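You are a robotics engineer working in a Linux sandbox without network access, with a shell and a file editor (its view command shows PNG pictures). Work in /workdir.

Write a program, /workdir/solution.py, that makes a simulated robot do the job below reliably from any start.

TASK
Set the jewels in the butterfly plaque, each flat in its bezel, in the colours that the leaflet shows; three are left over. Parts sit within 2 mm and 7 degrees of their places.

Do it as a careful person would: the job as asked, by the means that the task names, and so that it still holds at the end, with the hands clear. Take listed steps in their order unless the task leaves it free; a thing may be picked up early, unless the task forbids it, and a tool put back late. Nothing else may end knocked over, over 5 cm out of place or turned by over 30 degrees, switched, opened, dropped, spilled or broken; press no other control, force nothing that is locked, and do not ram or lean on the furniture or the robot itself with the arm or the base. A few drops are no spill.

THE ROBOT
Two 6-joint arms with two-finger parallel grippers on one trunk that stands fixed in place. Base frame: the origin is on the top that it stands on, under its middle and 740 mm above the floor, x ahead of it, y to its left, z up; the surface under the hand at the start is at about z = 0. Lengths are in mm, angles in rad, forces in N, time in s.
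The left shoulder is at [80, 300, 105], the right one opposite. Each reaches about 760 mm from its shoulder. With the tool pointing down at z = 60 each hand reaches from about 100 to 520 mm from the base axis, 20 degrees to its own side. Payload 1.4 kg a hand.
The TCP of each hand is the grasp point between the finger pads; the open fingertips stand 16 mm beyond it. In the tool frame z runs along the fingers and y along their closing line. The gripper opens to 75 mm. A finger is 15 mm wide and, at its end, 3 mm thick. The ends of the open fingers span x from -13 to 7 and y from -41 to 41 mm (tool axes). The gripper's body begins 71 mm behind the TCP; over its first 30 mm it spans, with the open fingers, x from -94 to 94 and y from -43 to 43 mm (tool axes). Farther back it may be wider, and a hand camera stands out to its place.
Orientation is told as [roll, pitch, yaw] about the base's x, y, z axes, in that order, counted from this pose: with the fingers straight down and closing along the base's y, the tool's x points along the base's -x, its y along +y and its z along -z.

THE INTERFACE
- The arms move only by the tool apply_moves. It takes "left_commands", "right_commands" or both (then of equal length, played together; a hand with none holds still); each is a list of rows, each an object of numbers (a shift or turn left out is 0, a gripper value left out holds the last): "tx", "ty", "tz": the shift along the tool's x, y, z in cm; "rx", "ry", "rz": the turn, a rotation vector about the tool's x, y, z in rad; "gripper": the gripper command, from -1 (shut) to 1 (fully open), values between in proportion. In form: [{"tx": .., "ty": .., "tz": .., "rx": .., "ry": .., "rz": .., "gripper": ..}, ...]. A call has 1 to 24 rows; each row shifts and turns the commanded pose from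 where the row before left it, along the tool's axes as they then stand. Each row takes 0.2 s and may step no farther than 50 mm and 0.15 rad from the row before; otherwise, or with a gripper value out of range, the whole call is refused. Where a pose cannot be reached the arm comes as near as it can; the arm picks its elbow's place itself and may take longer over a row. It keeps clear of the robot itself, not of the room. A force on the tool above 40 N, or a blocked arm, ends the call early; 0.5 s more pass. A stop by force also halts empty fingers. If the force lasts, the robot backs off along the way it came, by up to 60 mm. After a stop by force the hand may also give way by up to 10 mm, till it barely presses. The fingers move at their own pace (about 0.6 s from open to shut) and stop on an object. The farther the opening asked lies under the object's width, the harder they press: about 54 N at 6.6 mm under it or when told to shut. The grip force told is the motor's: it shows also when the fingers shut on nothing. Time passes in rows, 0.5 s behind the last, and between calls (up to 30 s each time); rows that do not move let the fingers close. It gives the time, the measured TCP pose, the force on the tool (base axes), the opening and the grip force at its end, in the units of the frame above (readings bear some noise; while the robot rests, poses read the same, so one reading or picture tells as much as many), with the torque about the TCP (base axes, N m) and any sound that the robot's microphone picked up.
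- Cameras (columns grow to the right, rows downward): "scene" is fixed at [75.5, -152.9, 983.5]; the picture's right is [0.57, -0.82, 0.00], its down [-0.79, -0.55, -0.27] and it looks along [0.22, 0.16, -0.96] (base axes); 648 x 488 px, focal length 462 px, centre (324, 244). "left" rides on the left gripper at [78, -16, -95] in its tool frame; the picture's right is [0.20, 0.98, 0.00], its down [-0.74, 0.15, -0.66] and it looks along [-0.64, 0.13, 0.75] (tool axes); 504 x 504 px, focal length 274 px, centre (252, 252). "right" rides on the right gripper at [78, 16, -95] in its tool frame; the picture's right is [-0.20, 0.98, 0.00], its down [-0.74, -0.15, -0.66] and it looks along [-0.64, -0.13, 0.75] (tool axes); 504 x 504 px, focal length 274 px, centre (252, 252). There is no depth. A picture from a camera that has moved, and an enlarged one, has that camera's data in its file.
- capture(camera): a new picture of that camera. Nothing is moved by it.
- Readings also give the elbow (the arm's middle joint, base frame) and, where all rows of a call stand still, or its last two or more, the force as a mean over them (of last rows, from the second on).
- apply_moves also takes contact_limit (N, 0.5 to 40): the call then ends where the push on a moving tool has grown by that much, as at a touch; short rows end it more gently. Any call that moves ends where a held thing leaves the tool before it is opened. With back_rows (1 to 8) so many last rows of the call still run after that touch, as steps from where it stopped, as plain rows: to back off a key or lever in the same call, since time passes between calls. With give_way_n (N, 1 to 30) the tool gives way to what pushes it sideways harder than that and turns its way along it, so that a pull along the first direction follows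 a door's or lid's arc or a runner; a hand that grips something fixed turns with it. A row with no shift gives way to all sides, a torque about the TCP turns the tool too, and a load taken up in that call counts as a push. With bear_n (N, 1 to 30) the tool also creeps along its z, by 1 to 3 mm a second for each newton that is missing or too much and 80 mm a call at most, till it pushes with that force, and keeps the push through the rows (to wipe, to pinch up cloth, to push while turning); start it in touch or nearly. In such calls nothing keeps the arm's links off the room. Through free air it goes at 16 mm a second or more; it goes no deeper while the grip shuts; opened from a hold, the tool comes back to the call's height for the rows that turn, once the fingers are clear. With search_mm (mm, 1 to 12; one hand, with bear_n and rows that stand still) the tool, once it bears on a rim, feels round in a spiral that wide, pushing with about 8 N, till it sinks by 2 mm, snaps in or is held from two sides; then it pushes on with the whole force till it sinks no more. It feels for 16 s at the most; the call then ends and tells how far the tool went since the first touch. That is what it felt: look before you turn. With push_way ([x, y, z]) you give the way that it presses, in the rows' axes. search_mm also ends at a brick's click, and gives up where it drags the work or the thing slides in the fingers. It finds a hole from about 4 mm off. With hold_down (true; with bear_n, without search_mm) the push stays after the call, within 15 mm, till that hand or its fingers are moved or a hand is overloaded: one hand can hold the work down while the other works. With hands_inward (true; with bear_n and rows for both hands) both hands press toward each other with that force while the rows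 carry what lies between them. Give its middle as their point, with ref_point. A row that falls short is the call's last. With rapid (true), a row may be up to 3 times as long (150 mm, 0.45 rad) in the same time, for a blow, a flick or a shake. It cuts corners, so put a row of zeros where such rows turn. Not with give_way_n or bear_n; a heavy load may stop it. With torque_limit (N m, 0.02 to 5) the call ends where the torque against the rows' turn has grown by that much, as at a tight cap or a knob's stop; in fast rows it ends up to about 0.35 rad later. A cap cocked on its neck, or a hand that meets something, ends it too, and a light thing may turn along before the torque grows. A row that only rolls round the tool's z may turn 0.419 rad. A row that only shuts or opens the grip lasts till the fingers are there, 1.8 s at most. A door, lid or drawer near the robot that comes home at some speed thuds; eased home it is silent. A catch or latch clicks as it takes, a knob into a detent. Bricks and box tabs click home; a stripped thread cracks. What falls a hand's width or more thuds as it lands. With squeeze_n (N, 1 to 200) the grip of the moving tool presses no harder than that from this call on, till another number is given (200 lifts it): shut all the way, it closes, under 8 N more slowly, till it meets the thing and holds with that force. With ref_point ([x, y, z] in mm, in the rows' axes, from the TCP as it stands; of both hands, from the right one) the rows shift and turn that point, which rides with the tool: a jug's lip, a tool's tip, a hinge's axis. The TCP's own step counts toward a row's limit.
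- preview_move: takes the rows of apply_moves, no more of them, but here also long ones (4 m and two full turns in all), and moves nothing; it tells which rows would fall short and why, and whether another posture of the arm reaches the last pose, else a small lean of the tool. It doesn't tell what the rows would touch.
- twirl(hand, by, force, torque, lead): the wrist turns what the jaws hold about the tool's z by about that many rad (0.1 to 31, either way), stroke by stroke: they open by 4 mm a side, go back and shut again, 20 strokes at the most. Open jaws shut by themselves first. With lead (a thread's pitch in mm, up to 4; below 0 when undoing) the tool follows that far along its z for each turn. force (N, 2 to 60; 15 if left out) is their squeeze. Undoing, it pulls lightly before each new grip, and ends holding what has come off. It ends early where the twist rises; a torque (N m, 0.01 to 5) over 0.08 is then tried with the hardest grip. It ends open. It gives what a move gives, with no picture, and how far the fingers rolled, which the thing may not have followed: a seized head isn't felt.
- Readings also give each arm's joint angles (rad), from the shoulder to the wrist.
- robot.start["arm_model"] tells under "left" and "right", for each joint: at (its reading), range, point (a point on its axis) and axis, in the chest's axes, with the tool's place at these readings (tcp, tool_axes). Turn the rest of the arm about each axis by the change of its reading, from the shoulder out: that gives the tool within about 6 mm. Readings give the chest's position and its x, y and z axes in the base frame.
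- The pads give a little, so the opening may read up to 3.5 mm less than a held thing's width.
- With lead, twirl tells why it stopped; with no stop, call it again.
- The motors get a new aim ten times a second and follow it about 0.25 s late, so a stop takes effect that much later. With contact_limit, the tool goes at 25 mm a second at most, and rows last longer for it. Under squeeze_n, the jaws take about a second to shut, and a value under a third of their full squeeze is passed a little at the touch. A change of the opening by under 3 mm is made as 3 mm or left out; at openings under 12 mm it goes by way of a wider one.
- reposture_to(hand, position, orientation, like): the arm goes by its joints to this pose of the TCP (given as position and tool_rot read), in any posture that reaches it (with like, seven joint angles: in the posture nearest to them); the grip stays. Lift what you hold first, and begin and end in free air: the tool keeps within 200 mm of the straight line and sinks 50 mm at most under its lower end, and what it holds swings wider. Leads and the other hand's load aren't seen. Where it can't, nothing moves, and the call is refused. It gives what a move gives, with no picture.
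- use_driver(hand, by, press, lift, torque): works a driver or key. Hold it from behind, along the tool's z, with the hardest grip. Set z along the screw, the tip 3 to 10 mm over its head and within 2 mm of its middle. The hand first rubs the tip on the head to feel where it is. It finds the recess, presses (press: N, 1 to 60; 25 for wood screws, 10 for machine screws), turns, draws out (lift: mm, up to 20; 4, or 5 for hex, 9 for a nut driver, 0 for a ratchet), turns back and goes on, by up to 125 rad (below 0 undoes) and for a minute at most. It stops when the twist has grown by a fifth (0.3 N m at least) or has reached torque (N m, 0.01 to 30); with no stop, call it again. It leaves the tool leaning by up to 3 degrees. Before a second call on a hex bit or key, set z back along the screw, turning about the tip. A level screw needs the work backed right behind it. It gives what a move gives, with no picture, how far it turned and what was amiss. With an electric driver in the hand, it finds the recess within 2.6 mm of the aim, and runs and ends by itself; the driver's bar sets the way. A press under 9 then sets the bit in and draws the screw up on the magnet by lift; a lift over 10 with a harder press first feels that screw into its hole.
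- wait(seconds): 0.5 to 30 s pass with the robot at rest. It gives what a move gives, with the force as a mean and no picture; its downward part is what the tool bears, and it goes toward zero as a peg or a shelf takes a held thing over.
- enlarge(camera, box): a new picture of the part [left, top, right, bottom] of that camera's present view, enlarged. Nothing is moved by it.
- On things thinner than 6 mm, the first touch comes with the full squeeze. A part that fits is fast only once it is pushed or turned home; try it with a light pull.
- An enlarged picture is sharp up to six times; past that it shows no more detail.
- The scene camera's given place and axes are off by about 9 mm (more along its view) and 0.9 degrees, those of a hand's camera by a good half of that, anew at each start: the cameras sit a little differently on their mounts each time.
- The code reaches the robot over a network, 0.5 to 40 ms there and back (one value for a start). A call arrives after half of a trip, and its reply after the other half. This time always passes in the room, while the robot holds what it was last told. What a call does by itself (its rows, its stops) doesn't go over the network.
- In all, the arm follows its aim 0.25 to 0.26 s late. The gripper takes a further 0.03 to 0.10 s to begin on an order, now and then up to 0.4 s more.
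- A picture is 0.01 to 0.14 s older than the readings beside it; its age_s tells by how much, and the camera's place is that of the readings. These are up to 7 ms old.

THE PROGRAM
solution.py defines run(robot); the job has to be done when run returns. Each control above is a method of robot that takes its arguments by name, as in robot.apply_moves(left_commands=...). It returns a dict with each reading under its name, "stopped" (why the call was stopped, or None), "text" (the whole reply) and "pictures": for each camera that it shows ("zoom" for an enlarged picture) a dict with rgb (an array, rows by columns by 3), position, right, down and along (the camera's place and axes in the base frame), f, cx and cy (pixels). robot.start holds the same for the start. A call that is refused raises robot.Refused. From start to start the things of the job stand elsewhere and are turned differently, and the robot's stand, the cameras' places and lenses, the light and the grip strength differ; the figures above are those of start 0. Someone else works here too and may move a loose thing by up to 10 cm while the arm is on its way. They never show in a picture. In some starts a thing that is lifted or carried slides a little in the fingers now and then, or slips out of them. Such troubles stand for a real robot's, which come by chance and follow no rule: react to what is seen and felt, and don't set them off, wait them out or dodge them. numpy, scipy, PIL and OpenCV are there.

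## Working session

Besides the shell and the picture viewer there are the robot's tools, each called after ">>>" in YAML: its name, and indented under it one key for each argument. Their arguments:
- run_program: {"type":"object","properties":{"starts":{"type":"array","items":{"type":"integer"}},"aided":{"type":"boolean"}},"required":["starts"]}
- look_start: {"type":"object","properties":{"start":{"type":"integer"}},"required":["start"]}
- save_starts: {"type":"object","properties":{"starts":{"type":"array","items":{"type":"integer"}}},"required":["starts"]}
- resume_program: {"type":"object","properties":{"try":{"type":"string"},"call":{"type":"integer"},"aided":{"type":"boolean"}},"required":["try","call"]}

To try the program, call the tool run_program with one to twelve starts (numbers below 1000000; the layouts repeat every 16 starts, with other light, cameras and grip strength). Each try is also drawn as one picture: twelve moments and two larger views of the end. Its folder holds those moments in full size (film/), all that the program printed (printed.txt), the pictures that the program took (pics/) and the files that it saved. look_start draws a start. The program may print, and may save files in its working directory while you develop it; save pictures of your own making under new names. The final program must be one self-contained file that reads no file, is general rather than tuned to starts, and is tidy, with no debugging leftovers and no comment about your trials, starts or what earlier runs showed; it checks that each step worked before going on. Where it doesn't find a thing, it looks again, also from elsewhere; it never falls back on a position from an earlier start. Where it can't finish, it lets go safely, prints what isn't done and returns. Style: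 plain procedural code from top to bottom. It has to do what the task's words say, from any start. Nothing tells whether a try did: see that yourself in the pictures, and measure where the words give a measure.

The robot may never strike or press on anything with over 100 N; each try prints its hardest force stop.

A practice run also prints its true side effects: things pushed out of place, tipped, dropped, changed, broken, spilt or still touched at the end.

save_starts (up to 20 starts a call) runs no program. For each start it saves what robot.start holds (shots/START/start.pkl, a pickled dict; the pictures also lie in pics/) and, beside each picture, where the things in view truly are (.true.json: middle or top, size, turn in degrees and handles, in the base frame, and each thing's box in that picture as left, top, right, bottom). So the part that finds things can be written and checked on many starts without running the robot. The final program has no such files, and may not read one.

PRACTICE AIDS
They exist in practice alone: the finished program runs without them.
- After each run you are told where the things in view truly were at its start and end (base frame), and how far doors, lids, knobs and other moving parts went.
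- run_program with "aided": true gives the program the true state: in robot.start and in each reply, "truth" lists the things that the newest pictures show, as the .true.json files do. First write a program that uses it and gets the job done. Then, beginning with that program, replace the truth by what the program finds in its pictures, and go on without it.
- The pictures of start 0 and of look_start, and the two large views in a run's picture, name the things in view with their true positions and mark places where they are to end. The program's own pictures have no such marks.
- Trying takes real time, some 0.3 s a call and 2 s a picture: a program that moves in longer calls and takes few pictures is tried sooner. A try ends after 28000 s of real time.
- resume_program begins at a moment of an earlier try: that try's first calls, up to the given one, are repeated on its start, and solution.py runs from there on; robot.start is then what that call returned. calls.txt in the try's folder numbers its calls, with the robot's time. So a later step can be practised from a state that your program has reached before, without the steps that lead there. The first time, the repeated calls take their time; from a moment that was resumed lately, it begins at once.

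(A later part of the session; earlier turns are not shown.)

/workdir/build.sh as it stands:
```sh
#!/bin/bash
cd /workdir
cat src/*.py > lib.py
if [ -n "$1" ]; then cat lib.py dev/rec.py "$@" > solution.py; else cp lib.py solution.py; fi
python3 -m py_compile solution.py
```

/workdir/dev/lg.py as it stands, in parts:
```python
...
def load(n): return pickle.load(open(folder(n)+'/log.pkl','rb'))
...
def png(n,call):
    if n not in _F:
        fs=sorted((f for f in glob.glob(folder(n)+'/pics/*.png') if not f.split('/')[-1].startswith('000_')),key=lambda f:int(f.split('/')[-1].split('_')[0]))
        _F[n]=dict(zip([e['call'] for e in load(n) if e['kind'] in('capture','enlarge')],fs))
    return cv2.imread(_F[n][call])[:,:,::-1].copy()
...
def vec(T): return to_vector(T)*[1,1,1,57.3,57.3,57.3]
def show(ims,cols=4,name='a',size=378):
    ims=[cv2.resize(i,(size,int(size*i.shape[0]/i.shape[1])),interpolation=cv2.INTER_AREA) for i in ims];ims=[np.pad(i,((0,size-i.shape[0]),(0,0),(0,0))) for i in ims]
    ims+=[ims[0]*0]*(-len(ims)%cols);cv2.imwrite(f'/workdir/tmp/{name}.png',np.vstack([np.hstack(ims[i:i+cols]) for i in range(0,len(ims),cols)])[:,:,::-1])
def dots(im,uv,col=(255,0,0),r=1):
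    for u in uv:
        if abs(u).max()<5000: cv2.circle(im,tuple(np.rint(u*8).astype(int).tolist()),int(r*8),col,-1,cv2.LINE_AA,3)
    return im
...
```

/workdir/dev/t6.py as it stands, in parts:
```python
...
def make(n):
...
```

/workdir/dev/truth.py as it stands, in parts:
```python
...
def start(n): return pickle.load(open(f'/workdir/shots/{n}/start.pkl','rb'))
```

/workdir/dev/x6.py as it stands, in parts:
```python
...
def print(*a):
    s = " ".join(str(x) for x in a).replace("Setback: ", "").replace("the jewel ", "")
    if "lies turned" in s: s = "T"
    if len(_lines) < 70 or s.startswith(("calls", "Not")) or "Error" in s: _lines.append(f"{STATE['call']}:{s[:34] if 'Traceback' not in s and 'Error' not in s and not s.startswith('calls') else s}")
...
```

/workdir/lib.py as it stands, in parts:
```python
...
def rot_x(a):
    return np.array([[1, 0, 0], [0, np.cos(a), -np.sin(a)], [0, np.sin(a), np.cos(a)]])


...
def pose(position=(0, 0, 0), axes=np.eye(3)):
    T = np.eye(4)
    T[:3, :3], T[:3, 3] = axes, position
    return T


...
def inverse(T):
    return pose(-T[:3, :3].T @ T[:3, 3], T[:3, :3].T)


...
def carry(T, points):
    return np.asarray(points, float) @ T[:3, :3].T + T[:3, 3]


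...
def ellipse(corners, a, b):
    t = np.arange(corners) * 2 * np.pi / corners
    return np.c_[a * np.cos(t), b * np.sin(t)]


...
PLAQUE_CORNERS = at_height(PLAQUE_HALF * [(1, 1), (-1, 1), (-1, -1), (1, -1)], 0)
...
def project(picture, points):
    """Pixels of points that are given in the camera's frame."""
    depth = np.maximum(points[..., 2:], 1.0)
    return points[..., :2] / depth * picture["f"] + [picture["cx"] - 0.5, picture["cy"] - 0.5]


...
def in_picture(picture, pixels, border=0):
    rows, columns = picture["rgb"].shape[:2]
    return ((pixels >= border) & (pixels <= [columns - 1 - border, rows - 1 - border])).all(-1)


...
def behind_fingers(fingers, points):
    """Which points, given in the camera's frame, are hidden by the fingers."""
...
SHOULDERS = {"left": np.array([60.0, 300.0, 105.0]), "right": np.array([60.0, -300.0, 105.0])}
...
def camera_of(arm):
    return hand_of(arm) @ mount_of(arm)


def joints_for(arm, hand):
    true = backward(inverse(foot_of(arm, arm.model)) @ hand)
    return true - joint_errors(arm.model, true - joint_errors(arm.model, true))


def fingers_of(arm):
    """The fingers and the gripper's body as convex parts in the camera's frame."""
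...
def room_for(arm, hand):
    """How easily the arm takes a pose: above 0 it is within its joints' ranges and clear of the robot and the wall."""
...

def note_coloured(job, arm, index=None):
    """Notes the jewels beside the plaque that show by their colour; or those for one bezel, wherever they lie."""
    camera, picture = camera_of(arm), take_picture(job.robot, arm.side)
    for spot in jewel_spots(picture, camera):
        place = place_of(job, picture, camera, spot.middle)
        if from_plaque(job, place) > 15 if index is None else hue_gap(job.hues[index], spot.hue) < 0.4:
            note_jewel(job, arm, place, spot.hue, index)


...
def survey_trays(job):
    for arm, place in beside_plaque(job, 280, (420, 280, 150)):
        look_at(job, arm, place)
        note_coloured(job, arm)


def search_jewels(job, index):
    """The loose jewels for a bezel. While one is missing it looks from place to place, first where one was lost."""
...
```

```bash
cd /workdir/dev && cat > t30.py <<'E'
from lg import *
n=sys.argv[1];L=load(n);last={}
for e in L:
    r=e.get('r')
    if r and r.get('truth'):
        for t in r['truth']:
            nm=t.get('name')
            p=np.array(t['centre'])
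            if any(k in nm for k in sys.argv[2:]):
                if nm not in last or np.linalg.norm(p-last[nm])>3: print(e['call'],nm,p,t['yaw'],t['tilt'])
                last[nm]=p
E
python t30.py 25/8 oblong yellow plaque marquise; python t30.py 25/10 oblong yellow plaque
```

```text
1 butterfly plaque [294. 226.  12.] -10.0 0
1 yellow round jewel [290. 448.  12.] -23.0 0
1 red oblong jewel [241.  11.  12.] -4.0 0
1 blue marquise jewel [301. -62.  12.] 7.0 0
75 blue marquise jewel [300. -61.  24.] 7.0 1
77 blue marquise jewel [300. -61.  61.] 7.0 1
78 blue marquise jewel [288. 179.  65.] 168.0 23
79 blue marquise jewel [288. 184.  66.] 175.0 24
80 blue marquise jewel [305. 204.  29.] -67.0 90
96 blue marquise jewel [304. 205.  43.] -65.0 90
98 blue marquise jewel [304. 205.  64.] -65.0 90
99 blue marquise jewel [309. 160.  29.] 155.0 90
146 blue marquise jewel [306. 162.  29.] 155.0 90
147 blue marquise jewel [307. 161.  42.] 155.0 90
149 blue marquise jewel [307. 160.  62.] 155.0 90
150 blue marquise jewel [147. 102.  66.] 95.0 25
152 blue marquise jewel [ 72. 106.  64.] -105.0 45
153 blue marquise jewel [121.  46.  65.] -34.0 19
154 blue marquise jewel [124.  46.  63.] -33.0 19
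156 blue marquise jewel [127.  45.  20.] -33.0 19
158 blue marquise jewel [130.  46.   8.] -31.0 0
179 blue marquise jewel [131.  45.  22.] -31.0 1
181 blue marquise jewel [131.  45.  60.] -31.0 1
182 blue marquise jewel [225. 125.  67.] 5.0 22
183 blue marquise jewel [241. 108.   8.] -67.0 0
199 blue marquise jewel [241. 109.  22.] -67.0 0
201 blue marquise jewel [240. 110.  63.] -67.0 0
202 blue marquise jewel [293. 185.  66.] -100.0 0
205 blue marquise jewel [288. 187.  48.] -100.0 0
206 blue marquise jewel [287. 186.  36.] -100.0 0
209 blue marquise jewel [287. 185.  28.] -100.0 0
485 red oblong jewel [231.  23.  12.] -4.0 0
487 red oblong jewel [215.  41.  39.] -6.0 10
488 red oblong jewel [336. 154.  44.] -81.0 8
539 red oblong jewel [333. 153.  54.] -81.0 12
541 red oblong jewel [335. 155.  44.] -81.0 8
694 red oblong jewel [336. 153.  44.] -82.0 8
1 butterfly plaque [212.   4.  12.] 179.0 0
1 yellow round jewel [366. 224.  12.] -5.0 0
1 red oblong jewel [ 274. -183.   12.] -5.0 0
162 red oblong jewel [ 322. -238.   12.] -9.0 0
248 red oblong jewel [ 325. -236.   12.] -10.0 0
250 red oblong jewel [ 328. -236.   42.] -10.0 9
251 red oblong jewel [ 328. -236.   12.] -9.0 0
1107 red oblong jewel [ 323. -238.   12.] -8.0 0
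```

```bash
cd /workdir/dev && python tr.py 25/8 470 490 | cut -c1-170; echo; python tr.py 25/10 240 252 | cut -c1-170; python tr.py 25/10 158 163 | cut -c1-170
```

```text
471     jewel teardrop whole 0.55 [-0.5, -0.2, 0.1, 0.2, 0.0, 0.1]
471   move l [379.5  75.7   8. ] err [ 1.6 -2.2  2.1] [-0.3 -0.6  0.4] droop [ 27.  25.   1.  58. -21.   6.] F [ 1. -1.  5.]
472   move l [379.5  75.7   8. ] err [ 1.9 -1.7  2. ] [-0.2 -0.6  0.3] droop [ 27.  25.   2.  60. -22.   6.] F [0. 0. 5.]
473   move l [379.5  75.7   8. ] err [ 2.  -1.6  2. ] [-0.2 -0.6  0.3] droop [ 27.  25.   2.  63. -22.   6.] F [-0. -0.  6.]
474   move l [379.5  75.7   8. ] err [ 1.9 -1.7  2. ] [-0.2 -0.6  0.3] droop [ 27.  25.   3.  66. -22.   6.] F [-0. -0.  5.]
475   move l [379.5  75.7   8. ] err [ 1.9 -1.5  1.8] [-0.3 -0.4  0.3] droop [ 27.  25.   5.  68. -22.   6.] F [ 2. -0.  6.]
477     jewel teardrop whole 0.56 [-0.1, -0.2, 0.1, 0.1, 0.1, 0.1]
477   move l [379.4  76.    8. ] err [ 1.9 -2.1  2. ] [-0.3 -0.5  0.4] droop [ 27.  27.   5.  73. -23.   5.] F [ 1. -0.  5.]
478   move l [379.4  76.    8. ] err [ 1.8 -2.1  1.9] [-0.3 -0.5  0.4] droop [ 27.  27.   6.  75. -24.   4.] F [0. 0. 6.]
479   move l [379.4  76.    8. ] err [ 2.2 -1.5  2. ] [-0.2 -0.5  0.5] droop [ 27.  27.   7.  78. -24.   3.] F [ 0. -0.  6.]
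480   move l [379.4  76.    8. ] err [ 1.9 -1.8  1.9] [-0.3 -0.4  0.3] droop [ 27.  27.   8.  80. -23.   4.] F [-0. -0.  6.]
481   move l [379.4  76.    8. ] err [ 2.  -1.4  1.9] [-0.2 -0.4  0.4] droop [ 27.  27.  11.  81. -24.   2.] F [ 1. -1.  7.]
483     jewel teardrop whole 0.55 [0.1, -0.2, 0.0, 0.0, -0.0, 0.0]
483 fingers 0 -> 29.8 
484   move l [380.8  73.2  25. ] err [ -9.5   9.4 -14. ] [ 1.5  2.8 -1.6] droop [ 25.  16.   0.  53. -20.  -3.] F [ 0. -1. -0.]
485     held [   3.2    2.2    8.1 -157.9  -21.9   68.9]
486     jewel teardrop whole 0.62 [-1.4, -2.2, 1.8, 0.6, -0.3, -0.8]
486 SET_DOWN  
486   move l [371.3  82.6  62. ] err [-14.6  14.6 -18.4] [ 2.1  4.1 -3.2] droop [ 24.   5. -19.  10. -15.   9.] F [ 0. -0. -3.]
487   move l [454.1   6.   62. ] err [-3.5 -3.   0.8] [ 0.6 -0.6  0.2] droop [ 28.  11. -23.  12.  -2.   6.] F [-2.  2. -1.]
488     held [   0.4   -0.3    6.9 -155.9  -10.9   60.1]
489     jewel teardrop whole 0.66 [-1.6, 2.2, 2.9, 7.7, 6.1, 3.9]
489   move l [452.8   2.9  36.8] err [-0.7 -0.6  2.1] [ 0.3 -0.1  0.1] droop [ 28.  13. -25.  13.  -2.   7.] F [-0.  0.  1.]
490   move l [452.8   2.9  23.8] err [ 0.3 -0.7  1.3] [0.3 0.  0.5] droop [ 28.  13. -25.  13.  -2.   7.] F [-0.  0.  0.]

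240   move l [307.  338.8 100. ] err [ 0.  -0.4  0.7] [-0.1 -0.2 -0.1] droop [ 1.  1. -3.  2. -2. -5.] F [ 1.  0. -0.]
241   move r [ 267.8 -158.    62. ] err [ 1.6 -1.1 -0.7] [0.1 0.4 0.2] droop [-0.  3. -5.  1.  1. -3.] F [-1.  0. -0.]
242 identify right [ 273. -158.   15.] -96 ('teardrop', array([ 266., -154.,   -1.]))
243     jewel marquise top 0.17 [-1.7, -4.0, -0.5, -2.7, 1.7, -0.7]
243     jewel teardrop top 0.14 [0.1, 2.9, 1.6, -0.7, 2.8, -1.9]
243     tumbled teardrop whole 0.92 [-7.2, 3.3, 6.0, 63.5, -168.0, -1.4]
243 fingers 56.2 -> 55.8 
244   move r [ 260.5 -154.7   29.9] err [ 0.6 -0.5 -0.3] [ 0.   0.2 -0.1] droop [-1.  3. -4.  2.  2. -2.] F [-0.  1.  1.]
245   move r [ 260.5 -154.7   11.9] err [-1.3  0.   0.7] [ 0.1 -0.2 -0.2] droop [-0.  4. -5.  1.  2. -2.] F [0. 0. 0.]
247     jewel teardrop whole 0.71 [-0.5, 1.0, 0.8, 0.1, 0.4, -1.7]
247 fingers 0 -> None the right arm stopped: stopped in row 2 (right hand): the held thing left the tool; the commanded pose is now the measured one
248 STOP stopped in row 2 (right hand): the held thing left the tool; the commanded pose is now the measured one t: 331.7
left_position: [292.4, 338.9, 116.0]
left_tool_rot: [-0.005, 0.056, 0.117]
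left_wrist_force: [0.3, 0.3, 0.1]
left_mean force: [0.54, 0.04, 0.14]
left_moment: [0.0, 0.01, -0.01]
left_width: 74.9
left_gripper_force: 0.1
left_joint angles: [-0.159, 0.079, 0.0, 1.791, 1.328, 1.567, -0.042]
left
248 fingers 75.0 -> 74.9 
249   move r [ 252.8 -156.2   62. ] err [ 3.4  0.9 -2.5] [-0.4  0.3  0.6] droop [-1.  1. -5. 11.  3. -2.] F [ 1.  1. -1.]
250 fingers 75.0 -> 74.9 
251 PICK  the jewel lies turned
251 fingers 75.0 -> 74.9 
252   move r [ 265.6 -151.5   62. ] err [-1.4 -0.4  0.7] [ 0.2 -0.1 -0.3] droop [-0.  2. -5.  8.  1. -2.] F [ 1. -1.  0.]
159     jewel marquise top 0.70 [-0.7, -0.1, -0.3, 0.1, -0.1, 0.1]
159     off [-0.7 -0.1 -0.3  0.1 -0.1  0.1] [ 0.8 -0.3 -0.3]
159 FILL  
159 PICK  
159 fingers 75.0 -> 74.9 
160   move r [227.7  42.4  62. ] err [0.4 0.9 6.2] [-0.5 -1.1 -0. ] droop [-1. -9. -9.  2.  1.  0.] F [ 0. -1. -1.]
161   move r [ 276.  -250.7   62. ] err [ 3.  -0.6  2.8] [ 0.3 -0.8 -0. ] droop [-0. -7. -7.  2.  1. -0.] F [ 0.  0. -0.]
162 identify right [ 277. -251.   10.] -98 ('teardrop', array([ 278., -253.,  -21.]))
163     jewel teardrop top 0.57 [0.4, -0.1, -0.3, -0.5, 0.1, -1.3]
163 fingers 43.0 -> 42.1 
```

```bash
cd /workdir && ./build.sh dev/x0.py
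```

```text
(no output)
```

>>> run_program:
  starts: [33,34,36,37,38,40,41,42,43,44]

```text
start 33: the program ran to its end; ended at 1145 s after 907 calls; force stops 0; side effects: none; picture: runs/026_start33/film.png
truly, at the start (base frame, mm): butterfly plaque middle [336.0, 9.0, 12.0], turned 85.0 degrees; yellow round jewel middle [372.0, 282.0, 12.0], turned -1.0 degrees; red oblong jewel middle [191.0, -295.0, 12.0], turned 21.0 degrees; blue marquise jewel middle [277.0, -336.0, 12.0], turned 31.0 degrees; purple teardrop jewel middle [216.0, -359.0, 12.0], turned 4.0 degrees; pink round jewel middle [307.0, 272.0, 12.0], turned -17.0 degrees; teal hexagon jewel middle [253.0, -272.0, 12.0], turned 40.0 degrees; green oval jewel middle [362.0, 349.0, 12.0], turned 20.0 degrees; orange square jewel middle [297.0, 339.0, 12.0], turned 9.0 degrees; purple teardrop jewel middle [379.0, -226.0, 12.0], turned 42.0 degrees; pink round jewel middle [231.0, 330.0, 12.0], turned 12.0 degrees; teal hexagon jewel middle [401.0, -291.0, 12.0], turned 54.0 degrees; green oval jewel middle [437.0, 291.0, 12.0], turned -12.0 degrees; orange square jewel middle [316.0, -250.0, 12.0], turned 24.0 degrees; blue round jewel middle [427.0, 359.0, 12.0], turned 7.0 degrees; jewel tray middle [334.0, 310.0, 5.0], turned -82.0 degrees
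truly, at the end (base frame, mm): butterfly plaque middle [336.0, 9.0, 12.0], turned 85.0 degrees; yellow round jewel middle [290.0, 13.0, 28.0], turned -50.0 degrees; red oblong jewel middle [191.0, -295.0, 12.0], turned 21.0 degrees; blue marquise jewel middle [377.0, 6.0, 28.0], turned -5.0 degrees; purple teardrop jewel middle [302.0, -37.0, 28.0], turned 53.0 degrees; pink round jewel middle [262.0, -77.0, 28.0], turned -5.0 degrees; teal hexagon jewel middle [307.0, -89.0, 28.0], turned 10.0 degrees; green oval jewel middle [364.0, -38.0, 28.0], turned -55.0 degrees; orange square jewel middle [404.0, 84.0, 28.0], turned -45.0 degrees; purple teardrop jewel middle [311.0, 60.0, 28.0], turned -63.0 degrees; pink round jewel middle [277.0, 106.0, 28.0], turned -95.0 degrees; teal hexagon jewel middle [325.0, 110.0, 28.0], turned 100.0 degrees; green oval jewel middle [372.0, 50.0, 28.0], turned 46.0 degrees; orange square jewel middle [390.0, -77.0, 28.0], turned 126.0 degrees; green teardrop jewel middle [334.0, -318.0, 12.0], turned 20.0 degrees; jewel tray middle [334.0, 310.0, 5.0], turned -82.0 degrees
387 Setback: the jewel is not between the open fingers
393 Setback: the jewel lies turned
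907 Not done: the oblong at (0, 8) on the plaque
907 calls 907 robot time 1145.2 real 1828 cpu 405

start 34: the program ran to its end; ended at 583 s after 535 calls; force stops 0; side effects: none; picture: runs/026_start34/film.png
truly, at the start (base frame, mm): butterfly plaque middle [225.0, 43.0, 12.0], turned -179.0 degrees; yellow round jewel middle [391.0, 267.0, 12.0], turned 0.0 degrees; red oblong jewel middle [208.0, -151.0, 12.0], turned -7.0 degrees; blue marquise jewel middle [264.0, -228.0, 12.0], turned 3.0 degrees; purple teardrop jewel middle [200.0, -219.0, 12.0], turned -24.0 degrees; pink round jewel middle [326.0, 256.0, 12.0], turned -16.0 degrees; teal hexagon jewel middle [273.0, -161.0, 12.0], turned 12.0 degrees; green oval jewel middle [380.0, 334.0, 12.0], turned 21.0 degrees; orange square jewel middle [314.0, 323.0, 12.0], turned 10.0 degrees; purple teardrop jewel middle [406.0, -179.0, 12.0], turned 14.0 degrees; pink round jewel middle [249.0, 312.0, 12.0], turned 13.0 degrees; teal hexagon jewel middle [394.0, -246.0, 12.0], turned 26.0 degrees; green oval jewel middle [456.0, 278.0, 12.0], turned -11.0 degrees; orange square jewel middle [339.0, -170.0, 12.0], turned -4.0 degrees; jewel tray middle [353.0, 295.0, 5.0], turned -80.0 degrees; blue round jewel middle [445.0, 345.0, 12.0], turned 8.0 degrees
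truly, at the end (base frame, mm): butterfly plaque middle [225.0, 43.0, 12.0], turned -179.0 degrees; yellow round jewel middle [226.0, -3.0, 28.0], turned -44.0 degrees; red oblong jewel middle [225.0, 35.0, 28.0], turned 92.0 degrees; blue marquise jewel middle [225.0, 85.0, 28.0], turned 91.0 degrees; purple teardrop jewel middle [177.0, 13.0, 28.0], turned 34.0 degrees; pink round jewel middle [135.0, -25.0, 28.0], turned -111.0 degrees; teal hexagon jewel middle [326.0, 26.0, 28.0], turned 107.0 degrees; green oval jewel middle [268.0, 76.0, 28.0], turned 41.0 degrees; orange square jewel middle [304.0, 107.0, 28.0], turned -49.0 degrees; purple teardrop jewel middle [274.0, 16.0, 28.0], turned 150.0 degrees; pink round jewel middle [318.0, -21.0, 28.0], turned 1.0 degrees; teal hexagon jewel middle [125.0, 20.0, 28.0], turned 137.0 degrees; green oval jewel middle [180.0, 74.0, 28.0], turned -39.0 degrees; orange square jewel middle [143.0, 103.0, 28.0], turned 142.0 degrees; green teardrop jewel middle [331.0, -237.0, 12.0], turned -2.0 degrees; jewel tray middle [301.0, -199.0, 5.0], turned -98.0 degrees
535 calls 535 robot time 583.1 real 878 cpu 74

start 36: the program ran to its end; ended at 627 s after 559 calls; force stops 0; side effects: none; picture: runs/026_start36/film.png
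truly, at the start (base frame, mm): butterfly plaque middle [297.0, 0.0, 12.0], turned -14.0 degrees; yellow round jewel middle [343.0, 266.0, 12.0], turned 8.0 degrees; red oblong jewel middle [207.0, -210.0, 12.0], turned -11.0 degrees; blue marquise jewel middle [257.0, -290.0, 12.0], turned -1.0 degrees; purple teardrop jewel middle [194.0, -277.0, 12.0], turned -28.0 degrees; pink round jewel middle [280.0, 247.0, 12.0], turned -8.0 degrees; teal hexagon jewel middle [271.0, -224.0, 12.0], turned 8.0 degrees; green oval jewel middle [324.0, 331.0, 12.0], turned 29.0 degrees; orange square jewel middle [260.0, 312.0, 12.0], turned 18.0 degrees; purple teardrop jewel middle [402.0, -251.0, 12.0], turned 10.0 degrees; pink round jewel middle [197.0, 292.0, 12.0], turned 20.0 degrees; teal hexagon jewel middle [386.0, -318.0, 12.0], turned 22.0 degrees; green oval jewel middle [407.0, 285.0, 12.0], turned -4.0 degrees; orange square jewel middle [336.0, -237.0, 12.0], turned -8.0 degrees; blue round jewel middle [387.0, 350.0, 12.0], turned 16.0 degrees; green teardrop jewel middle [324.0, -304.0, 12.0], turned -6.0 degrees
truly, at the end (base frame, mm): butterfly plaque middle [297.0, 0.0, 12.0], turned -14.0 degrees; yellow round jewel middle [308.0, 44.0, 28.0], turned -59.0 degrees; red oblong jewel middle [299.0, 8.0, 28.0], turned 76.0 degrees; blue marquise jewel middle [288.0, -40.0, 28.0], turned 77.0 degrees; purple teardrop jewel middle [351.0, 17.0, 28.0], turned -162.0 degrees; pink round jewel middle [223.0, 86.0, 28.0], turned -36.0 degrees; teal hexagon jewel middle [205.0, 42.0, 28.0], turned 92.0 degrees; green oval jewel middle [247.0, -21.0, 28.0], turned 26.0 degrees; orange square jewel middle [361.0, -79.0, 28.0], turned 36.0 degrees; purple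 teardrop jewel middle [257.0, 40.0, 28.0], turned -46.0 degrees; pink round jewel middle [402.0, 43.0, 28.0], turned 144.0 degrees; teal hexagon jewel middle [400.0, -3.0, 28.0], turned 61.0 degrees; green oval jewel middle [332.0, -41.0, 28.0], turned -54.0 degrees; orange square jewel middle [204.0, -41.0, 28.0], turned 27.0 degrees; green teardrop jewel middle [324.0, -304.0, 12.0], turned -6.0 degrees; jewel tray middle [302.0, 289.0, 5.0], turned -73.0 degrees
559 calls 559 robot time 627.4 real 946 cpu 77

start 37: the program ran to its end; ended at 625 s after 540 calls; force stops 0; side effects: none; picture: runs/026_start37/film.png
truly, at the start (base frame, mm): butterfly plaque middle [255.0, -28.0, 12.0], turned 2.0 degrees; yellow round jewel middle [345.0, 221.0, 12.0], turned 8.0 degrees; red oblong jewel middle [193.0, -229.0, 12.0], turned -2.0 degrees; blue marquise jewel middle [255.0, -300.0, 12.0], turned 8.0 degrees; purple teardrop jewel middle [191.0, -297.0, 12.0], turned -19.0 degrees; pink round jewel middle [282.0, 202.0, 12.0], turned -8.0 degrees; teal hexagon jewel middle [259.0, -233.0, 12.0], turned 17.0 degrees; green oval jewel middle [325.0, 286.0, 12.0], turned 29.0 degrees; orange square jewel middle [262.0, 267.0, 12.0], turned 18.0 degrees; purple teardrop jewel middle [392.0, -239.0, 12.0], turned 19.0 degrees; pink round jewel middle [199.0, 247.0, 12.0], turned 21.0 degrees; teal hexagon jewel middle [387.0, -308.0, 12.0], turned 31.0 degrees; green oval jewel middle [408.0, 240.0, 12.0], turned -4.0 degrees; orange square jewel middle [325.0, -236.0, 12.0], turned 1.0 degrees; blue round jewel middle [388.0, 305.0, 12.0], turned 16.0 degrees; green teardrop jewel middle [323.0, -304.0, 12.0], turned 3.0 degrees
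truly, at the end (base frame, mm): butterfly plaque middle [255.0, -28.0, 12.0], turned 2.0 degrees; yellow round jewel middle [254.0, 19.0, 28.0], turned -21.0 degrees; red oblong jewel middle [255.0, -20.0, 28.0], turned -89.0 degrees; blue marquise jewel middle [256.0, -69.0, 28.0], turned 92.0 degrees; purple teardrop jewel middle [303.0, 3.0, 28.0], turned -146.0 degrees; pink round jewel middle [161.0, 35.0, 28.0], turned -66.0 degrees; teal hexagon jewel middle [155.0, -10.0, 28.0], turned 47.0 degrees; green oval jewel middle [212.0, -61.0, 28.0], turned -138.0 degrees; orange square jewel middle [338.0, -88.0, 28.0], turned 52.0 degrees; purple teardrop jewel middle [206.0, 0.0, 28.0], turned -31.0 degrees; pink round jewel middle [345.0, 41.0, 28.0], turned 1.0 degrees; teal hexagon jewel middle [355.0, -4.0, 28.0], turned -163.0 degrees; green oval jewel middle [300.0, -58.0, 28.0], turned -38.0 degrees; orange square jewel middle [176.0, -92.0, 28.0], turned 42.0 degrees; green teardrop jewel middle [323.0, -304.0, 12.0], turned 3.0 degrees; jewel tray middle [303.0, 244.0, 5.0], turned -73.0 degrees
540 calls 540 robot time 624.9 real 917 cpu 65

start 38: the program ran to its end; ended at 629 s after 549 calls; force stops 0; side effects: none; picture: runs/026_start38/film.png
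truly, at the start (base frame, mm): butterfly plaque middle [335.0, 202.0, 12.0], turned -89.0 degrees; yellow round jewel middle [339.0, 445.0, 12.0], turned -9.0 degrees; red oblong jewel middle [180.0, -14.0, 12.0], turned -20.0 degrees; blue marquise jewel middle [219.0, -101.0, 12.0], turned -9.0 degrees; purple teardrop jewel middle [158.0, -79.0, 12.0], turned -36.0 degrees; pink round jewel middle [273.0, 444.0, 12.0], turned -25.0 degrees; teal hexagon jewel middle [242.0, -37.0, 12.0], turned 0.0 degrees; green oval jewel middle [338.0, 513.0, 12.0], turned 12.0 degrees; orange square jewel middle [272.0, 512.0, 12.0], turned 1.0 degrees; purple teardrop jewel middle [368.0, -83.0, 12.0], turned 2.0 degrees; pink round jewel middle [206.0, 512.0, 12.0], turned 4.0 degrees; teal hexagon jewel middle [342.0, -147.0, 12.0], turned 13.0 degrees; green oval jewel middle [405.0, 445.0, 12.0], turned -20.0 degrees; orange square jewel middle [304.0, -60.0, 12.0], turned -17.0 degrees; pink oval jewel middle [207.0, 444.0, 12.0], turned -10.0 degrees; jewel tray middle [306.0, 479.0, 5.0], turned -90.0 degrees
truly, at the end (base frame, mm): butterfly plaque middle [335.0, 202.0, 12.0], turned -89.0 degrees; yellow round jewel middle [381.0, 203.0, 28.0], turned -44.0 degrees; red oblong jewel middle [343.0, 202.0, 28.0], turned -179.0 degrees; blue marquise jewel middle [293.0, 202.0, 28.0], turned 1.0 degrees; purple teardrop jewel middle [364.0, 155.0, 28.0], turned 123.0 degrees; pink round jewel middle [399.0, 295.0, 28.0], turned -67.0 degrees; teal hexagon jewel middle [353.0, 302.0, 28.0], turned 76.0 degrees; green oval jewel middle [302.0, 246.0, 28.0], turned -49.0 degrees; orange square jewel middle [272.0, 283.0, 28.0], turned -139.0 degrees; purple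 teardrop jewel middle [364.0, 252.0, 28.0], turned -121.0 degrees; pink round jewel middle [402.0, 111.0, 28.0], turned -112.0 degrees; teal hexagon jewel middle [357.0, 103.0, 28.0], turned 46.0 degrees; green oval jewel middle [304.0, 157.0, 28.0], turned 51.0 degrees; orange square jewel middle [274.0, 121.0, 28.0], turned -39.0 degrees; pink oval jewel middle [207.0, 444.0, 12.0], turned -10.0 degrees; jewel tray middle [306.0, 479.0, 5.0], turned -90.0 degrees
549 calls 549 robot time 629.1 real 931 cpu 94

start 40: the program ran to its end; ended at 549 s after 525 calls; force stops 0; side effects: none; picture: runs/026_start40/film.png
truly, at the start (base frame, mm): butterfly plaque middle [294.0, 226.0, 12.0], turned -10.0 degrees; yellow round jewel middle [290.0, 448.0, 12.0], turned -23.0 degrees; red oblong jewel middle [241.0, 11.0, 12.0], turned -4.0 degrees; blue marquise jewel middle [301.0, -62.0, 12.0], turned 7.0 degrees; purple teardrop jewel middle [237.0, -57.0, 12.0], turned -21.0 degrees; pink round jewel middle [226.0, 464.0, 12.0], turned -39.0 degrees; teal hexagon jewel middle [306.0, 6.0, 12.0], turned 15.0 degrees; green oval jewel middle [307.0, 514.0, 12.0], turned -2.0 degrees; orange square jewel middle [243.0, 530.0, 12.0], turned -13.0 degrees; purple teardrop jewel middle [440.0, -5.0, 12.0], turned 17.0 degrees; pink round jewel middle [179.0, 546.0, 12.0], turned -11.0 degrees; teal hexagon jewel middle [432.0, -73.0, 12.0], turned 29.0 degrees; green oval jewel middle [354.0, 432.0, 12.0], turned -35.0 degrees; orange square jewel middle [372.0, 0.0, 12.0], turned -1.0 degrees; blue round jewel middle [371.0, 498.0, 12.0], turned -15.0 degrees; leaflet middle [630.0, 203.0, 133.0], turned -90.0 degrees
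truly, at the end (base frame, mm): butterfly plaque middle [294.0, 226.0, 12.0], turned -10.0 degrees; yellow round jewel middle [302.0, 272.0, 28.0], turned -10.0 degrees; red oblong jewel middle [295.0, 234.0, 28.0], turned -100.0 degrees; blue marquise jewel middle [286.0, 185.0, 28.0], turned 80.0 degrees; purple teardrop jewel middle [251.0, 264.0, 28.0], turned -42.0 degrees; pink round jewel middle [215.0, 307.0, 28.0], turned -10.0 degrees; teal hexagon jewel middle [199.0, 263.0, 28.0], turned 155.0 degrees; green oval jewel middle [245.0, 202.0, 28.0], turned 30.0 degrees; orange square jewel middle [204.0, 179.0, 28.0], turned -60.0 degrees; purple teardrop jewel middle [346.0, 246.0, 28.0], turned -158.0 degrees; pink round jewel middle [396.0, 275.0, 28.0], turned -78.0 degrees; teal hexagon jewel middle [396.0, 228.0, 28.0], turned 65.0 degrees; green oval jewel middle [331.0, 187.0, 28.0], turned -50.0 degrees; orange square jewel middle [363.0, 151.0, 28.0], turned -50.0 degrees; pink oval jewel middle [162.0, 480.0, 12.0], turned -24.0 degrees; jewel tray middle [266.0, 489.0, 5.0], turned -104.0 degrees
525 calls 525 robot time 549.0 real 823 cpu 59

start 41: the program ran to its end; ended at 743 s after 613 calls; force stops 0; side effects: none; picture: runs/026_start41/film.png
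truly, at the start (base frame, mm): butterfly plaque middle [324.0, -2.0, 12.0], turned -167.0 degrees; yellow round jewel middle [304.0, 221.0, 12.0], turned -25.0 degrees; red oblong jewel middle [195.0, -206.0, 12.0], turned -5.0 degrees; blue marquise jewel middle [253.0, -281.0, 12.0], turned 5.0 degrees; purple teardrop jewel middle [189.0, -274.0, 12.0], turned -22.0 degrees; pink round jewel middle [241.0, 240.0, 12.0], turned -42.0 degrees; teal hexagon jewel middle [260.0, -213.0, 12.0], turned 14.0 degrees; green oval jewel middle [323.0, 287.0, 12.0], turned -4.0 degrees; orange square jewel middle [260.0, 305.0, 12.0], turned -15.0 degrees; purple teardrop jewel middle [393.0, -226.0, 12.0], turned 16.0 degrees; pink round jewel middle [196.0, 324.0, 12.0], turned -13.0 degrees; teal hexagon jewel middle [385.0, -295.0, 12.0], turned 28.0 degrees; green oval jewel middle [367.0, 203.0, 12.0], turned -37.0 degrees; orange square jewel middle [326.0, -220.0, 12.0], turned -2.0 degrees; blue round jewel middle [386.0, 268.0, 12.0], turned -17.0 degrees; green teardrop jewel middle [321.0, -288.0, 12.0], turned 0.0 degrees
truly, at the end (base frame, mm): butterfly plaque middle [362.0, 13.0, 12.0], turned -166.0 degrees; yellow round jewel middle [373.0, -32.0, 28.0], turned -54.0 degrees; red oblong jewel middle [364.0, 6.0, 28.0], turned 104.0 degrees; blue marquise jewel middle [352.0, 54.0, 28.0], turned 104.0 degrees; purple teardrop jewel middle [322.0, -26.0, 28.0], turned 46.0 degrees; pink round jewel middle [467.0, -29.0, 28.0], turned -144.0 degrees; teal hexagon jewel middle [464.0, 18.0, 28.0], turned -1.0 degrees; green oval jewel middle [397.0, 54.0, 28.0], turned -126.0 degrees; orange square jewel middle [426.0, 92.0, 28.0], turned -36.0 degrees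; purple teardrop jewel middle [416.0, -4.0, 28.0], turned 162.0 degrees; pink round jewel middle [288.0, -73.0, 28.0], turned 126.0 degrees; teal hexagon jewel middle [270.0, -30.0, 28.0], turned 29.0 degrees; green oval jewel middle [311.0, 34.0, 28.0], turned -26.0 degrees; orange square jewel middle [268.0, 54.0, 28.0], turned 154.0 degrees; green teardrop jewel middle [321.0, -288.0, 12.0], turned 0.0 degrees; jewel tray middle [290.0, -250.0, 5.0], turned -96.0 degrees
23 Setback: the views of the left hand camera do not agree
613 calls 613 robot time 742.6 real 1090 cpu 111

start 42: the program ran to its end; ended at 681 s after 577 calls; force stops 0; side effects: none; picture: runs/026_start42/film.png
truly, at the start (base frame, mm): butterfly plaque middle [212.0, 4.0, 12.0], turned 179.0 degrees; yellow round jewel middle [366.0, 224.0, 12.0], turned -5.0 degrees; red oblong jewel middle [274.0, -183.0, 12.0], turned -5.0 degrees; blue marquise jewel middle [332.0, -258.0, 12.0], turned 6.0 degrees; purple teardrop jewel middle [268.0, -252.0, 12.0], turned -22.0 degrees; pink round jewel middle [300.0, 219.0, 12.0], turned -21.0 degrees; teal hexagon jewel middle [339.0, -190.0, 12.0], turned 14.0 degrees; green oval jewel middle [361.0, 292.0, 12.0], turned 16.0 degrees; orange square jewel middle [295.0, 287.0, 12.0], turned 5.0 degrees; purple teardrop jewel middle [472.0, -203.0, 12.0], turned 16.0 degrees; pink round jewel middle [230.0, 282.0, 12.0], turned 8.0 degrees; teal hexagon jewel middle [464.0, -271.0, 12.0], turned 28.0 degrees; green oval jewel middle [432.0, 229.0, 12.0], turned -17.0 degrees; orange square jewel middle [405.0, -197.0, 12.0], turned -2.0 degrees; blue round jewel middle [427.0, 297.0, 12.0], turned 3.0 degrees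; green teardrop jewel middle [400.0, -265.0, 12.0], turned 1.0 degrees
truly, at the end (base frame, mm): butterfly plaque middle [212.0, 4.0, 12.0], turned 179.0 degrees; yellow round jewel middle [210.0, -42.0, 28.0], turned -114.0 degrees; red oblong jewel middle [212.0, -4.0, 28.0], turned 89.0 degrees; blue marquise jewel middle [212.0, 46.0, 28.0], turned 89.0 degrees; purple teardrop jewel middle [259.0, -26.0, 28.0], turned 147.0 degrees; pink round jewel middle [302.0, -65.0, 28.0], turned 44.0 degrees; teal hexagon jewel middle [311.0, -19.0, 28.0], turned 44.0 degrees; green oval jewel middle [257.0, 35.0, 28.0], turned 39.0 degrees; orange square jewel middle [294.0, 64.0, 28.0], turned -52.0 degrees; purple teardrop jewel middle [163.0, -24.0, 28.0], turned 31.0 degrees; pink round jewel middle [118.0, -60.0, 28.0], turned -24.0 degrees; teal hexagon jewel middle [111.0, -13.0, 28.0], turned -107.0 degrees; green oval jewel middle [168.0, 37.0, 28.0], turned -41.0 degrees; orange square jewel middle [133.0, 68.0, 28.0], turned 138.0 degrees; jewel tray middle [331.0, 256.0, 5.0], turned -86.0 degrees; green teardrop jewel middle [400.0, -265.0, 12.0], turned 1.0 degrees
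577 calls 577 robot time 680.6 real 973 cpu 71

start 43: the program ran to its end; ended at 583 s after 517 calls; force stops 0; side effects: none; picture: runs/026_start43/film.png
truly, at the start (base frame, mm): butterfly plaque middle [320.0, 106.0, 12.0], turned -161.0 degrees; yellow round jewel middle [358.0, 371.0, 12.0], turned -26.0 degrees; red oblong jewel middle [180.0, -154.0, 12.0], turned 7.0 degrees; blue marquise jewel middle [253.0, -214.0, 12.0], turned 18.0 degrees; purple teardrop jewel middle [189.0, -222.0, 12.0], turned -9.0 degrees; pink round jewel middle [294.0, 390.0, 12.0], turned -42.0 degrees; teal hexagon jewel middle [245.0, -146.0, 12.0], turned 27.0 degrees; green oval jewel middle [377.0, 436.0, 12.0], turned -5.0 degrees; orange square jewel middle [314.0, 455.0, 12.0], turned -16.0 degrees; purple teardrop jewel middle [378.0, -131.0, 12.0], turned 29.0 degrees; pink round jewel middle [251.0, 474.0, 12.0], turned -13.0 degrees; teal hexagon jewel middle [384.0, -199.0, 12.0], turned 40.0 degrees; green oval jewel middle [421.0, 352.0, 12.0], turned -37.0 degrees; orange square jewel middle [311.0, -139.0, 12.0], turned 10.0 degrees; green teardrop jewel middle [320.0, -206.0, 12.0], turned 13.0 degrees; blue round jewel middle [440.0, 417.0, 12.0], turned -18.0 degrees
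truly, at the end (base frame, mm): butterfly plaque middle [320.0, 106.0, 12.0], turned -161.0 degrees; yellow round jewel middle [334.0, 62.0, 28.0], turned -71.0 degrees; red oblong jewel middle [323.0, 99.0, 28.0], turned 109.0 degrees; blue marquise jewel middle [306.0, 145.0, 28.0], turned 109.0 degrees; purple teardrop jewel middle [375.0, 94.0, 28.0], turned 167.0 degrees; pink round jewel middle [428.0, 73.0, 28.0], turned -4.0 degrees; teal hexagon jewel middle [421.0, 119.0, 28.0], turned 64.0 degrees; green oval jewel middle [351.0, 150.0, 28.0], turned 59.0 degrees; orange square jewel middle [376.0, 191.0, 28.0], turned -122.0 degrees; purple teardrop jewel middle [283.0, 63.0, 28.0], turned 51.0 degrees; pink round jewel middle [254.0, 14.0, 28.0], turned -116.0 degrees; teal hexagon jewel middle [231.0, 55.0, 28.0], turned 94.0 degrees; green oval jewel middle [268.0, 122.0, 28.0], turned -21.0 degrees; orange square jewel middle [223.0, 139.0, 28.0], turned -21.0 degrees; pink oval jewel middle [231.0, 409.0, 12.0], turned -27.0 degrees; jewel tray middle [336.0, 413.0, 5.0], turned -107.0 degrees
517 calls 517 robot time 583.2 real 895 cpu 94

start 44: the program ran to its end; ended at 702 s after 604 calls; force stops 0; side effects: none; picture: runs/026_start44/film.png
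truly, at the start (base frame, mm): butterfly plaque middle [291.0, -73.0, 12.0], turned -11.0 degrees; yellow round jewel middle [372.0, 177.0, 12.0], turned -11.0 degrees; red oblong jewel middle [346.0, -336.0, 12.0], turned 3.0 degrees; blue marquise jewel middle [414.0, -401.0, 12.0], turned 14.0 degrees; purple teardrop jewel middle [350.0, -404.0, 12.0], turned -13.0 degrees; pink round jewel middle [306.0, 179.0, 12.0], turned -27.0 degrees; teal hexagon jewel middle [412.0, -333.0, 12.0], turned 22.0 degrees; green oval jewel middle [374.0, 245.0, 12.0], turned 10.0 degrees; orange square jewel middle [308.0, 247.0, 12.0], turned -1.0 degrees; purple teardrop jewel middle [545.0, -328.0, 12.0], turned 24.0 degrees; pink round jewel middle [242.0, 249.0, 12.0], turned 2.0 degrees; teal hexagon jewel middle [546.0, -396.0, 12.0], turned 36.0 degrees; green oval jewel middle [438.0, 175.0, 12.0], turned -22.0 degrees; orange square jewel middle [478.0, -331.0, 12.0], turned 6.0 degrees; blue round jewel middle [440.0, 243.0, 12.0], turned -3.0 degrees; jewel tray middle [446.0, -366.0, 5.0], turned -88.0 degrees
truly, at the end (base frame, mm): butterfly plaque middle [291.0, -73.0, 12.0], turned -11.0 degrees; blue marquise jewel middle [284.0, -115.0, 28.0], turned 79.0 degrees; purple teardrop jewel middle [250.0, -35.0, 28.0], turned -43.0 degrees; pink round jewel middle [394.0, -26.0, 28.0], turned 57.0 degrees; teal hexagon jewel middle [197.0, -35.0, 28.0], turned 94.0 degrees; green oval jewel middle [242.0, -97.0, 28.0], turned 29.0 degrees; orange square jewel middle [360.0, -150.0, 28.0], turned -51.0 degrees; purple teardrop jewel middle [344.0, -54.0, 28.0], turned -159.0 degrees; pink round jewel middle [214.0, 8.0, 28.0], turned -101.0 degrees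; teal hexagon jewel middle [394.0, -73.0, 28.0], turned -116.0 degrees; green oval jewel middle [329.0, -113.0, 28.0], turned -51.0 degrees; orange square jewel middle [200.0, -119.0, 28.0], turned 119.0 degrees; jewel tray middle [340.0, 212.0, 5.0], turned -92.0 degrees; blue round jewel middle [440.0, 243.0, 12.0], turned -3.0 degrees; pink oval jewel middle [240.0, 181.0, 12.0], turned -12.0 degrees; jewel tray middle [446.0, -366.0, 5.0], turned -88.0 degrees
191 Setback: the jewel is not where it was
235 Setback: the fingers did not close on the jewel's sides
604 calls 604 robot time 701.6 real 1026 cpu 100
```

```bash
cd /workdir && cd dev && python - <<'E'
from lg import *
n='26/33';L=load(n);ims=[]
for e in L:
    if e['call']>110: break
    if e['kind']=='identify': print(e['call'],'identify',e['args'][1]['side'],e['args'][2].round(),round(np.degrees(e['args'][3])),e['args'][5:] ,None if e.get('result') is None else (e['result']['shape'],vec(e['result']['pose'])[[0,1,5]].round()))
    if e['kind']=='note_coloured':
        A=SimpleNamespace(**e['args'][1]);print(e['call'],'look',A.side,camera_of(A)[:3,3].round())
        if A.side=='right':
            im=png(n,e['call']+1);cv2.putText(im,str(e['call']+1),(5,25),0,0.9,(255,255,0),2);ims.append(im)
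show(ims[:6],3,size=504)
E
```

```text
38 look left [210. 281. 295.]
39 identify left [340. 350.  14.] 131 [None] ('oval', array([341., 351.,  20.]))
40 identify left [349. 283.  14.] 47 [None] ('round', array([350., 283.,  -1.]))
41 identify left [413. 293.  14.] 130 [None] ('oval', array([415., 292., 167.]))
42 identify left [405. 360.  14.] -131 [None] ('round', array([406., 359.,   7.]))
43 identify left [566.  75.  14.] 18 [None] None
44 identify left [568. 156.  14.] 17 [None] None
45 identify left [598.  83.  14.] 127 [None] None
46 identify left [600. 128.  14.] 128 [None] None
48 look left [201. 276. 239.]
49 identify left [218. 264.  14.] -29 [None] ('oval', array([218., 264., 177.]))
50 identify left [209. 331.  14.] -24 [None] ('round', array([210., 331.,  11.]))
51 identify left [283. 272.  14.] -28 [None] ('round', array([284., 272.,   5.]))
52 identify left [274. 340.  14.] 20 [None] ('square', array([275., 340.,   8.]))
54 look left [200. 269. 222.]
57 look right [ 212. -274.  298.]
58 identify right [ 357. -219.   14.] -99 [None] ('teardrop', array([ 355., -221.,   43.]))
59 identify right [ 382. -282.   14.] -171 [None] ('hexagon', array([ 382., -282.,   55.]))
60 identify right [559. -71.  14.] 23 [None] None
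61 identify right [ 575. -106.   14.] -133 [None] None
62 identify right [584. -80.  14.] 128 [None] None
64 look right [ 201. -268.  220.]
65 identify right [ 195. -354.   14.] -99 [None] ('teardrop', array([ 193., -354.,    5.]))
66 identify right [ 234. -267.   14.] -171 [None] ('hexagon', array([ 235., -267.,   41.]))
67 identify right [ 257. -331.   14.] -131 [None] ('marquise', array([ 259., -330.,   32.]))
68 identify right [ 295. -244.   14.] 20 [None] ('square', array([ 296., -243.,   25.]))
69 identify right [ 318. -308.   14.] 133 [None] ('teardrop', array([ 317., -309.,   27.]))
71 look right [ 194. -241.  204.]
74 identify right [ 259. -330.   12.] -131 ['marquise'] ('marquise', array([ 260., -328.,   32.]))
107 look left [140. 167. 302.]
108 identify left [585. 169.  14.] 17 ['oblong'] None
109 identify left [585.  88.  14.] 18 ['oblong'] None
```

View /workdir/tmp/a.png

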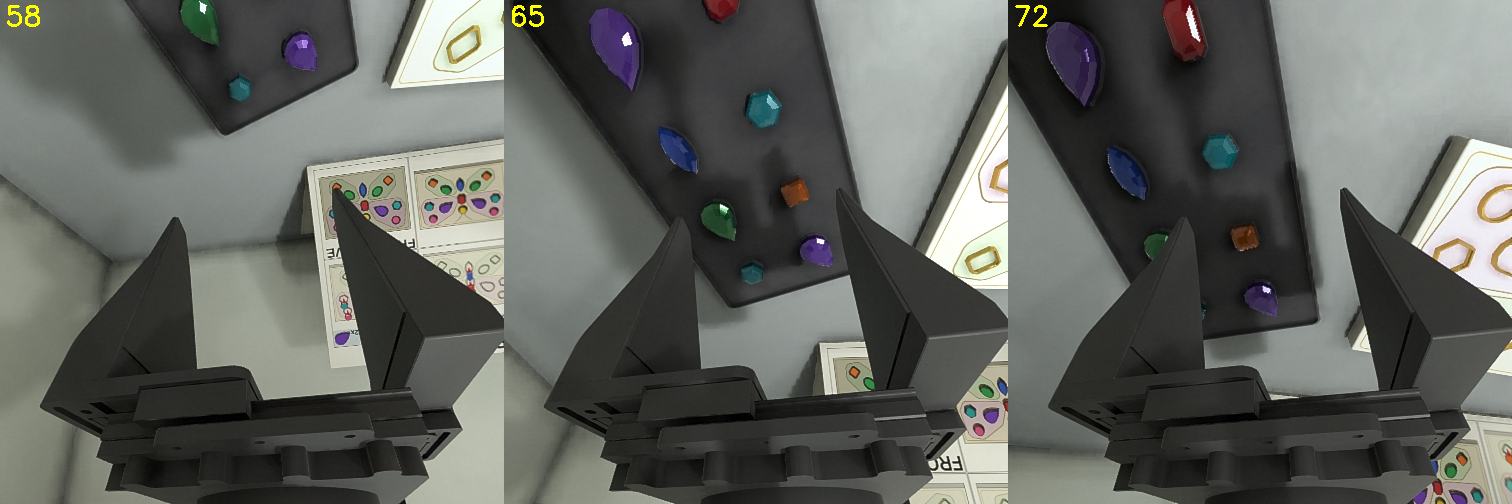

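```bash
cd /workdir/dev && cat t6.py | head -40; cat truth.py; cat ed.py
```

```text
from lg import *
from truth import start
import time
NS=SimpleNamespace
names="blue red yellow teal teal pink pink purple purple orange orange green green".split()
def make(n):
    class R: pass
    R.start=start(n)
    T=pickle.load(open(f'/workdir/tmp/layout{n}.pkl','rb'));P=[t for t in T if 'plaque' in t['name']][0]
    job=NS(robot=R,arms=[make_arm(R,s) for s in SHOULDERS],vacated=[],tried=[])
    for a in job.arms: a.model=np.zeros(len(MODEL_SPREAD))
    job.plaque=flat_pose(*P['centre'][:2],20,np.radians(P['yaw']))
    job.jewels=[NS(col=t['name'].split()[0],shape=SHAPES[t['name'].split()[1]],seat=None,on_tray=True,pose=flat_pose(*t['centre'][:2],4,np.radians(t['yaw']))) for t in T if t['name'].endswith('jewel')]
    return job
def pitch(g): return np.arctan2(-g[2,0],g[2,2])
if __name__=='__main__':
  for n in map(int,sys.argv[1:] or range(16)):
    job=make(n);out=[];t0=time.time()
    for i in range(13):
        J=[j for j in job.jewels if j.seat is None and j.col==names[i] and j.shape.name==BEZELS[i][0]]
        if not J: out.append('  ?  ');continue
        seat=job.plaque@SEATS[i]
        p=min([best_transfer(job,j,j.pose,seat,5) for j in J],key=lambda p:p.cost)
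        if p.arm: out.append('%s%.1f/%d'%(p.arm.side[0],p.cost,round(pitch(p.grip.hand)/.12)))
        else:
            p=min([best_transfer(job,j,j.pose,None) for j in J],key=lambda p:p.cost)
            if not p.arm: out.append('UNREACH');continue
            job.vacated.append(p.jewel.pose);p.arm.held,p.arm.grip=p.jewel,p.grip;t1=time.time();r=best_relay(job,p.arm,seat);p.arm.held=None
            out.append('RELAY(%s/%d %s>%.1f %.0fs)'%(p.arm.side[0],round(pitch(p.grip.hand)/.12),None if r is None else '%.1f'%tilt_of(r),best_transfer(job,p.jewel,levelled(r,4),seat,9).cost,time.time()-t1))
        job.vacated.append(p.jewel.pose);p.jewel.seat=i
    print(n,*out,round(time.time()-t0))
import json,glob,numpy as np,pickle
def truth(n):
    T={}
    for f in glob.glob(f'/workdir/shots/{n}/pics/*.true.json'):
        for t in json.load(open(f))['things']: T[(t['name'],*t['centre'])]=t
    return list(T.values())
def start(n): return pickle.load(open(f'/workdir/shots/{n}/start.pkl','rb'))
def sub(path,a,b):
    path='/workdir/src/'+path
    s=open(path).read();assert s.count(a)==1,(path,a,s.count(a));open(path,'w').write(s.replace(a,b))
def cut(path,a,b,new):
    path='/workdir/src/'+path
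    s=open(path).read();i=s.index(a);j=s.index(b,i) if b else len(s);open(path,'w').write(s[:i]+new+s[j:])
```

```bash
cd /workdir/dev && cat > t31.py <<'E'
from t6 import *
def trav(job,arm,hand): arm.joints=joints_for(arm,hand); trav.room=room_for(arm,hand)
lib.travel=trav
X,Y=np.meshgrid(np.arange(650,-1,-10),np.arange(750,-651,-10),indexing='ij');P=np.stack([X,Y,X*0+14],-1).reshape(-1,3)
def cover(job,arm):
    wide=job.robot.start['pictures'][arm.side];ok=np.ones(len(P),bool)
    for dp in(-0.05,0.05):
        cam=camera_of(arm)@pose(axes=rot_x(dp));V=inverse(cam)
        for d in ellipse(4,16,16):
            c=carry(V,P+[*d,0]);ok&=in_picture(wide,project(wide,c),3)&~behind_fingers(fingers_of(arm),c)
    return ok&(np.linalg.norm(P[:,:2]-cam[:2,3],axis=1)<1.5*cam[2,3])
ims=[]
for n in map(int,sys.argv[1:]):
    job=make(n);A=np.zeros(len(P));B=A.copy();rooms=[]
    class Stop(Exception):pass
    def nc(job,arm,index=None):
        (A if index is None else B)[:]+=cover(job,arm);rooms.append(round(float(trav.room),2))
    lib.note_coloured=nc;lib.note_strays=lambda *a:None;lib.is_short=lambda *a:True;lib.fitting_jewels=lambda *a:[]
    job.last_missed=(300,0);lib.survey_trays(job);lib.search_jewels(job,0)
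    im=np.stack([(A>0)*120+(A>1)*60,(B>0)*120+(B>1)*60,A*0],-1).reshape(*X.shape,3).astype(np.uint8);im=cv2.resize(im,None,fx=4,fy=4,interpolation=0)
    uv=lambda p:np.c_[(750-p[:,1])/2.5+2,(650-p[:,0])/2.5+2]
    dots(im,uv(np.array([j.pose[:3,3] for j in job.jewels])),(0,0,255),4);dots(im,uv(np.array(list(SHOULDERS.values()))),(255,255,255),16)
    cv2.polylines(im,[uv(carry(job.plaque,PLAQUE_CORNERS)).astype(np.int32)],True,(255,255,255));ims.append(im);print(n,min(rooms))
cv2.imwrite('/workdir/tmp/a.png',np.vstack([np.hstack(ims[i:i+2]) for i in range(0,len(ims),2)])[:,:,::-1])
E
python t31.py 1 2 6 12 13 3
```

```text
1 0.03
2 0.03
6 0.04
12 0.03
13 0.03
3 0.03
```

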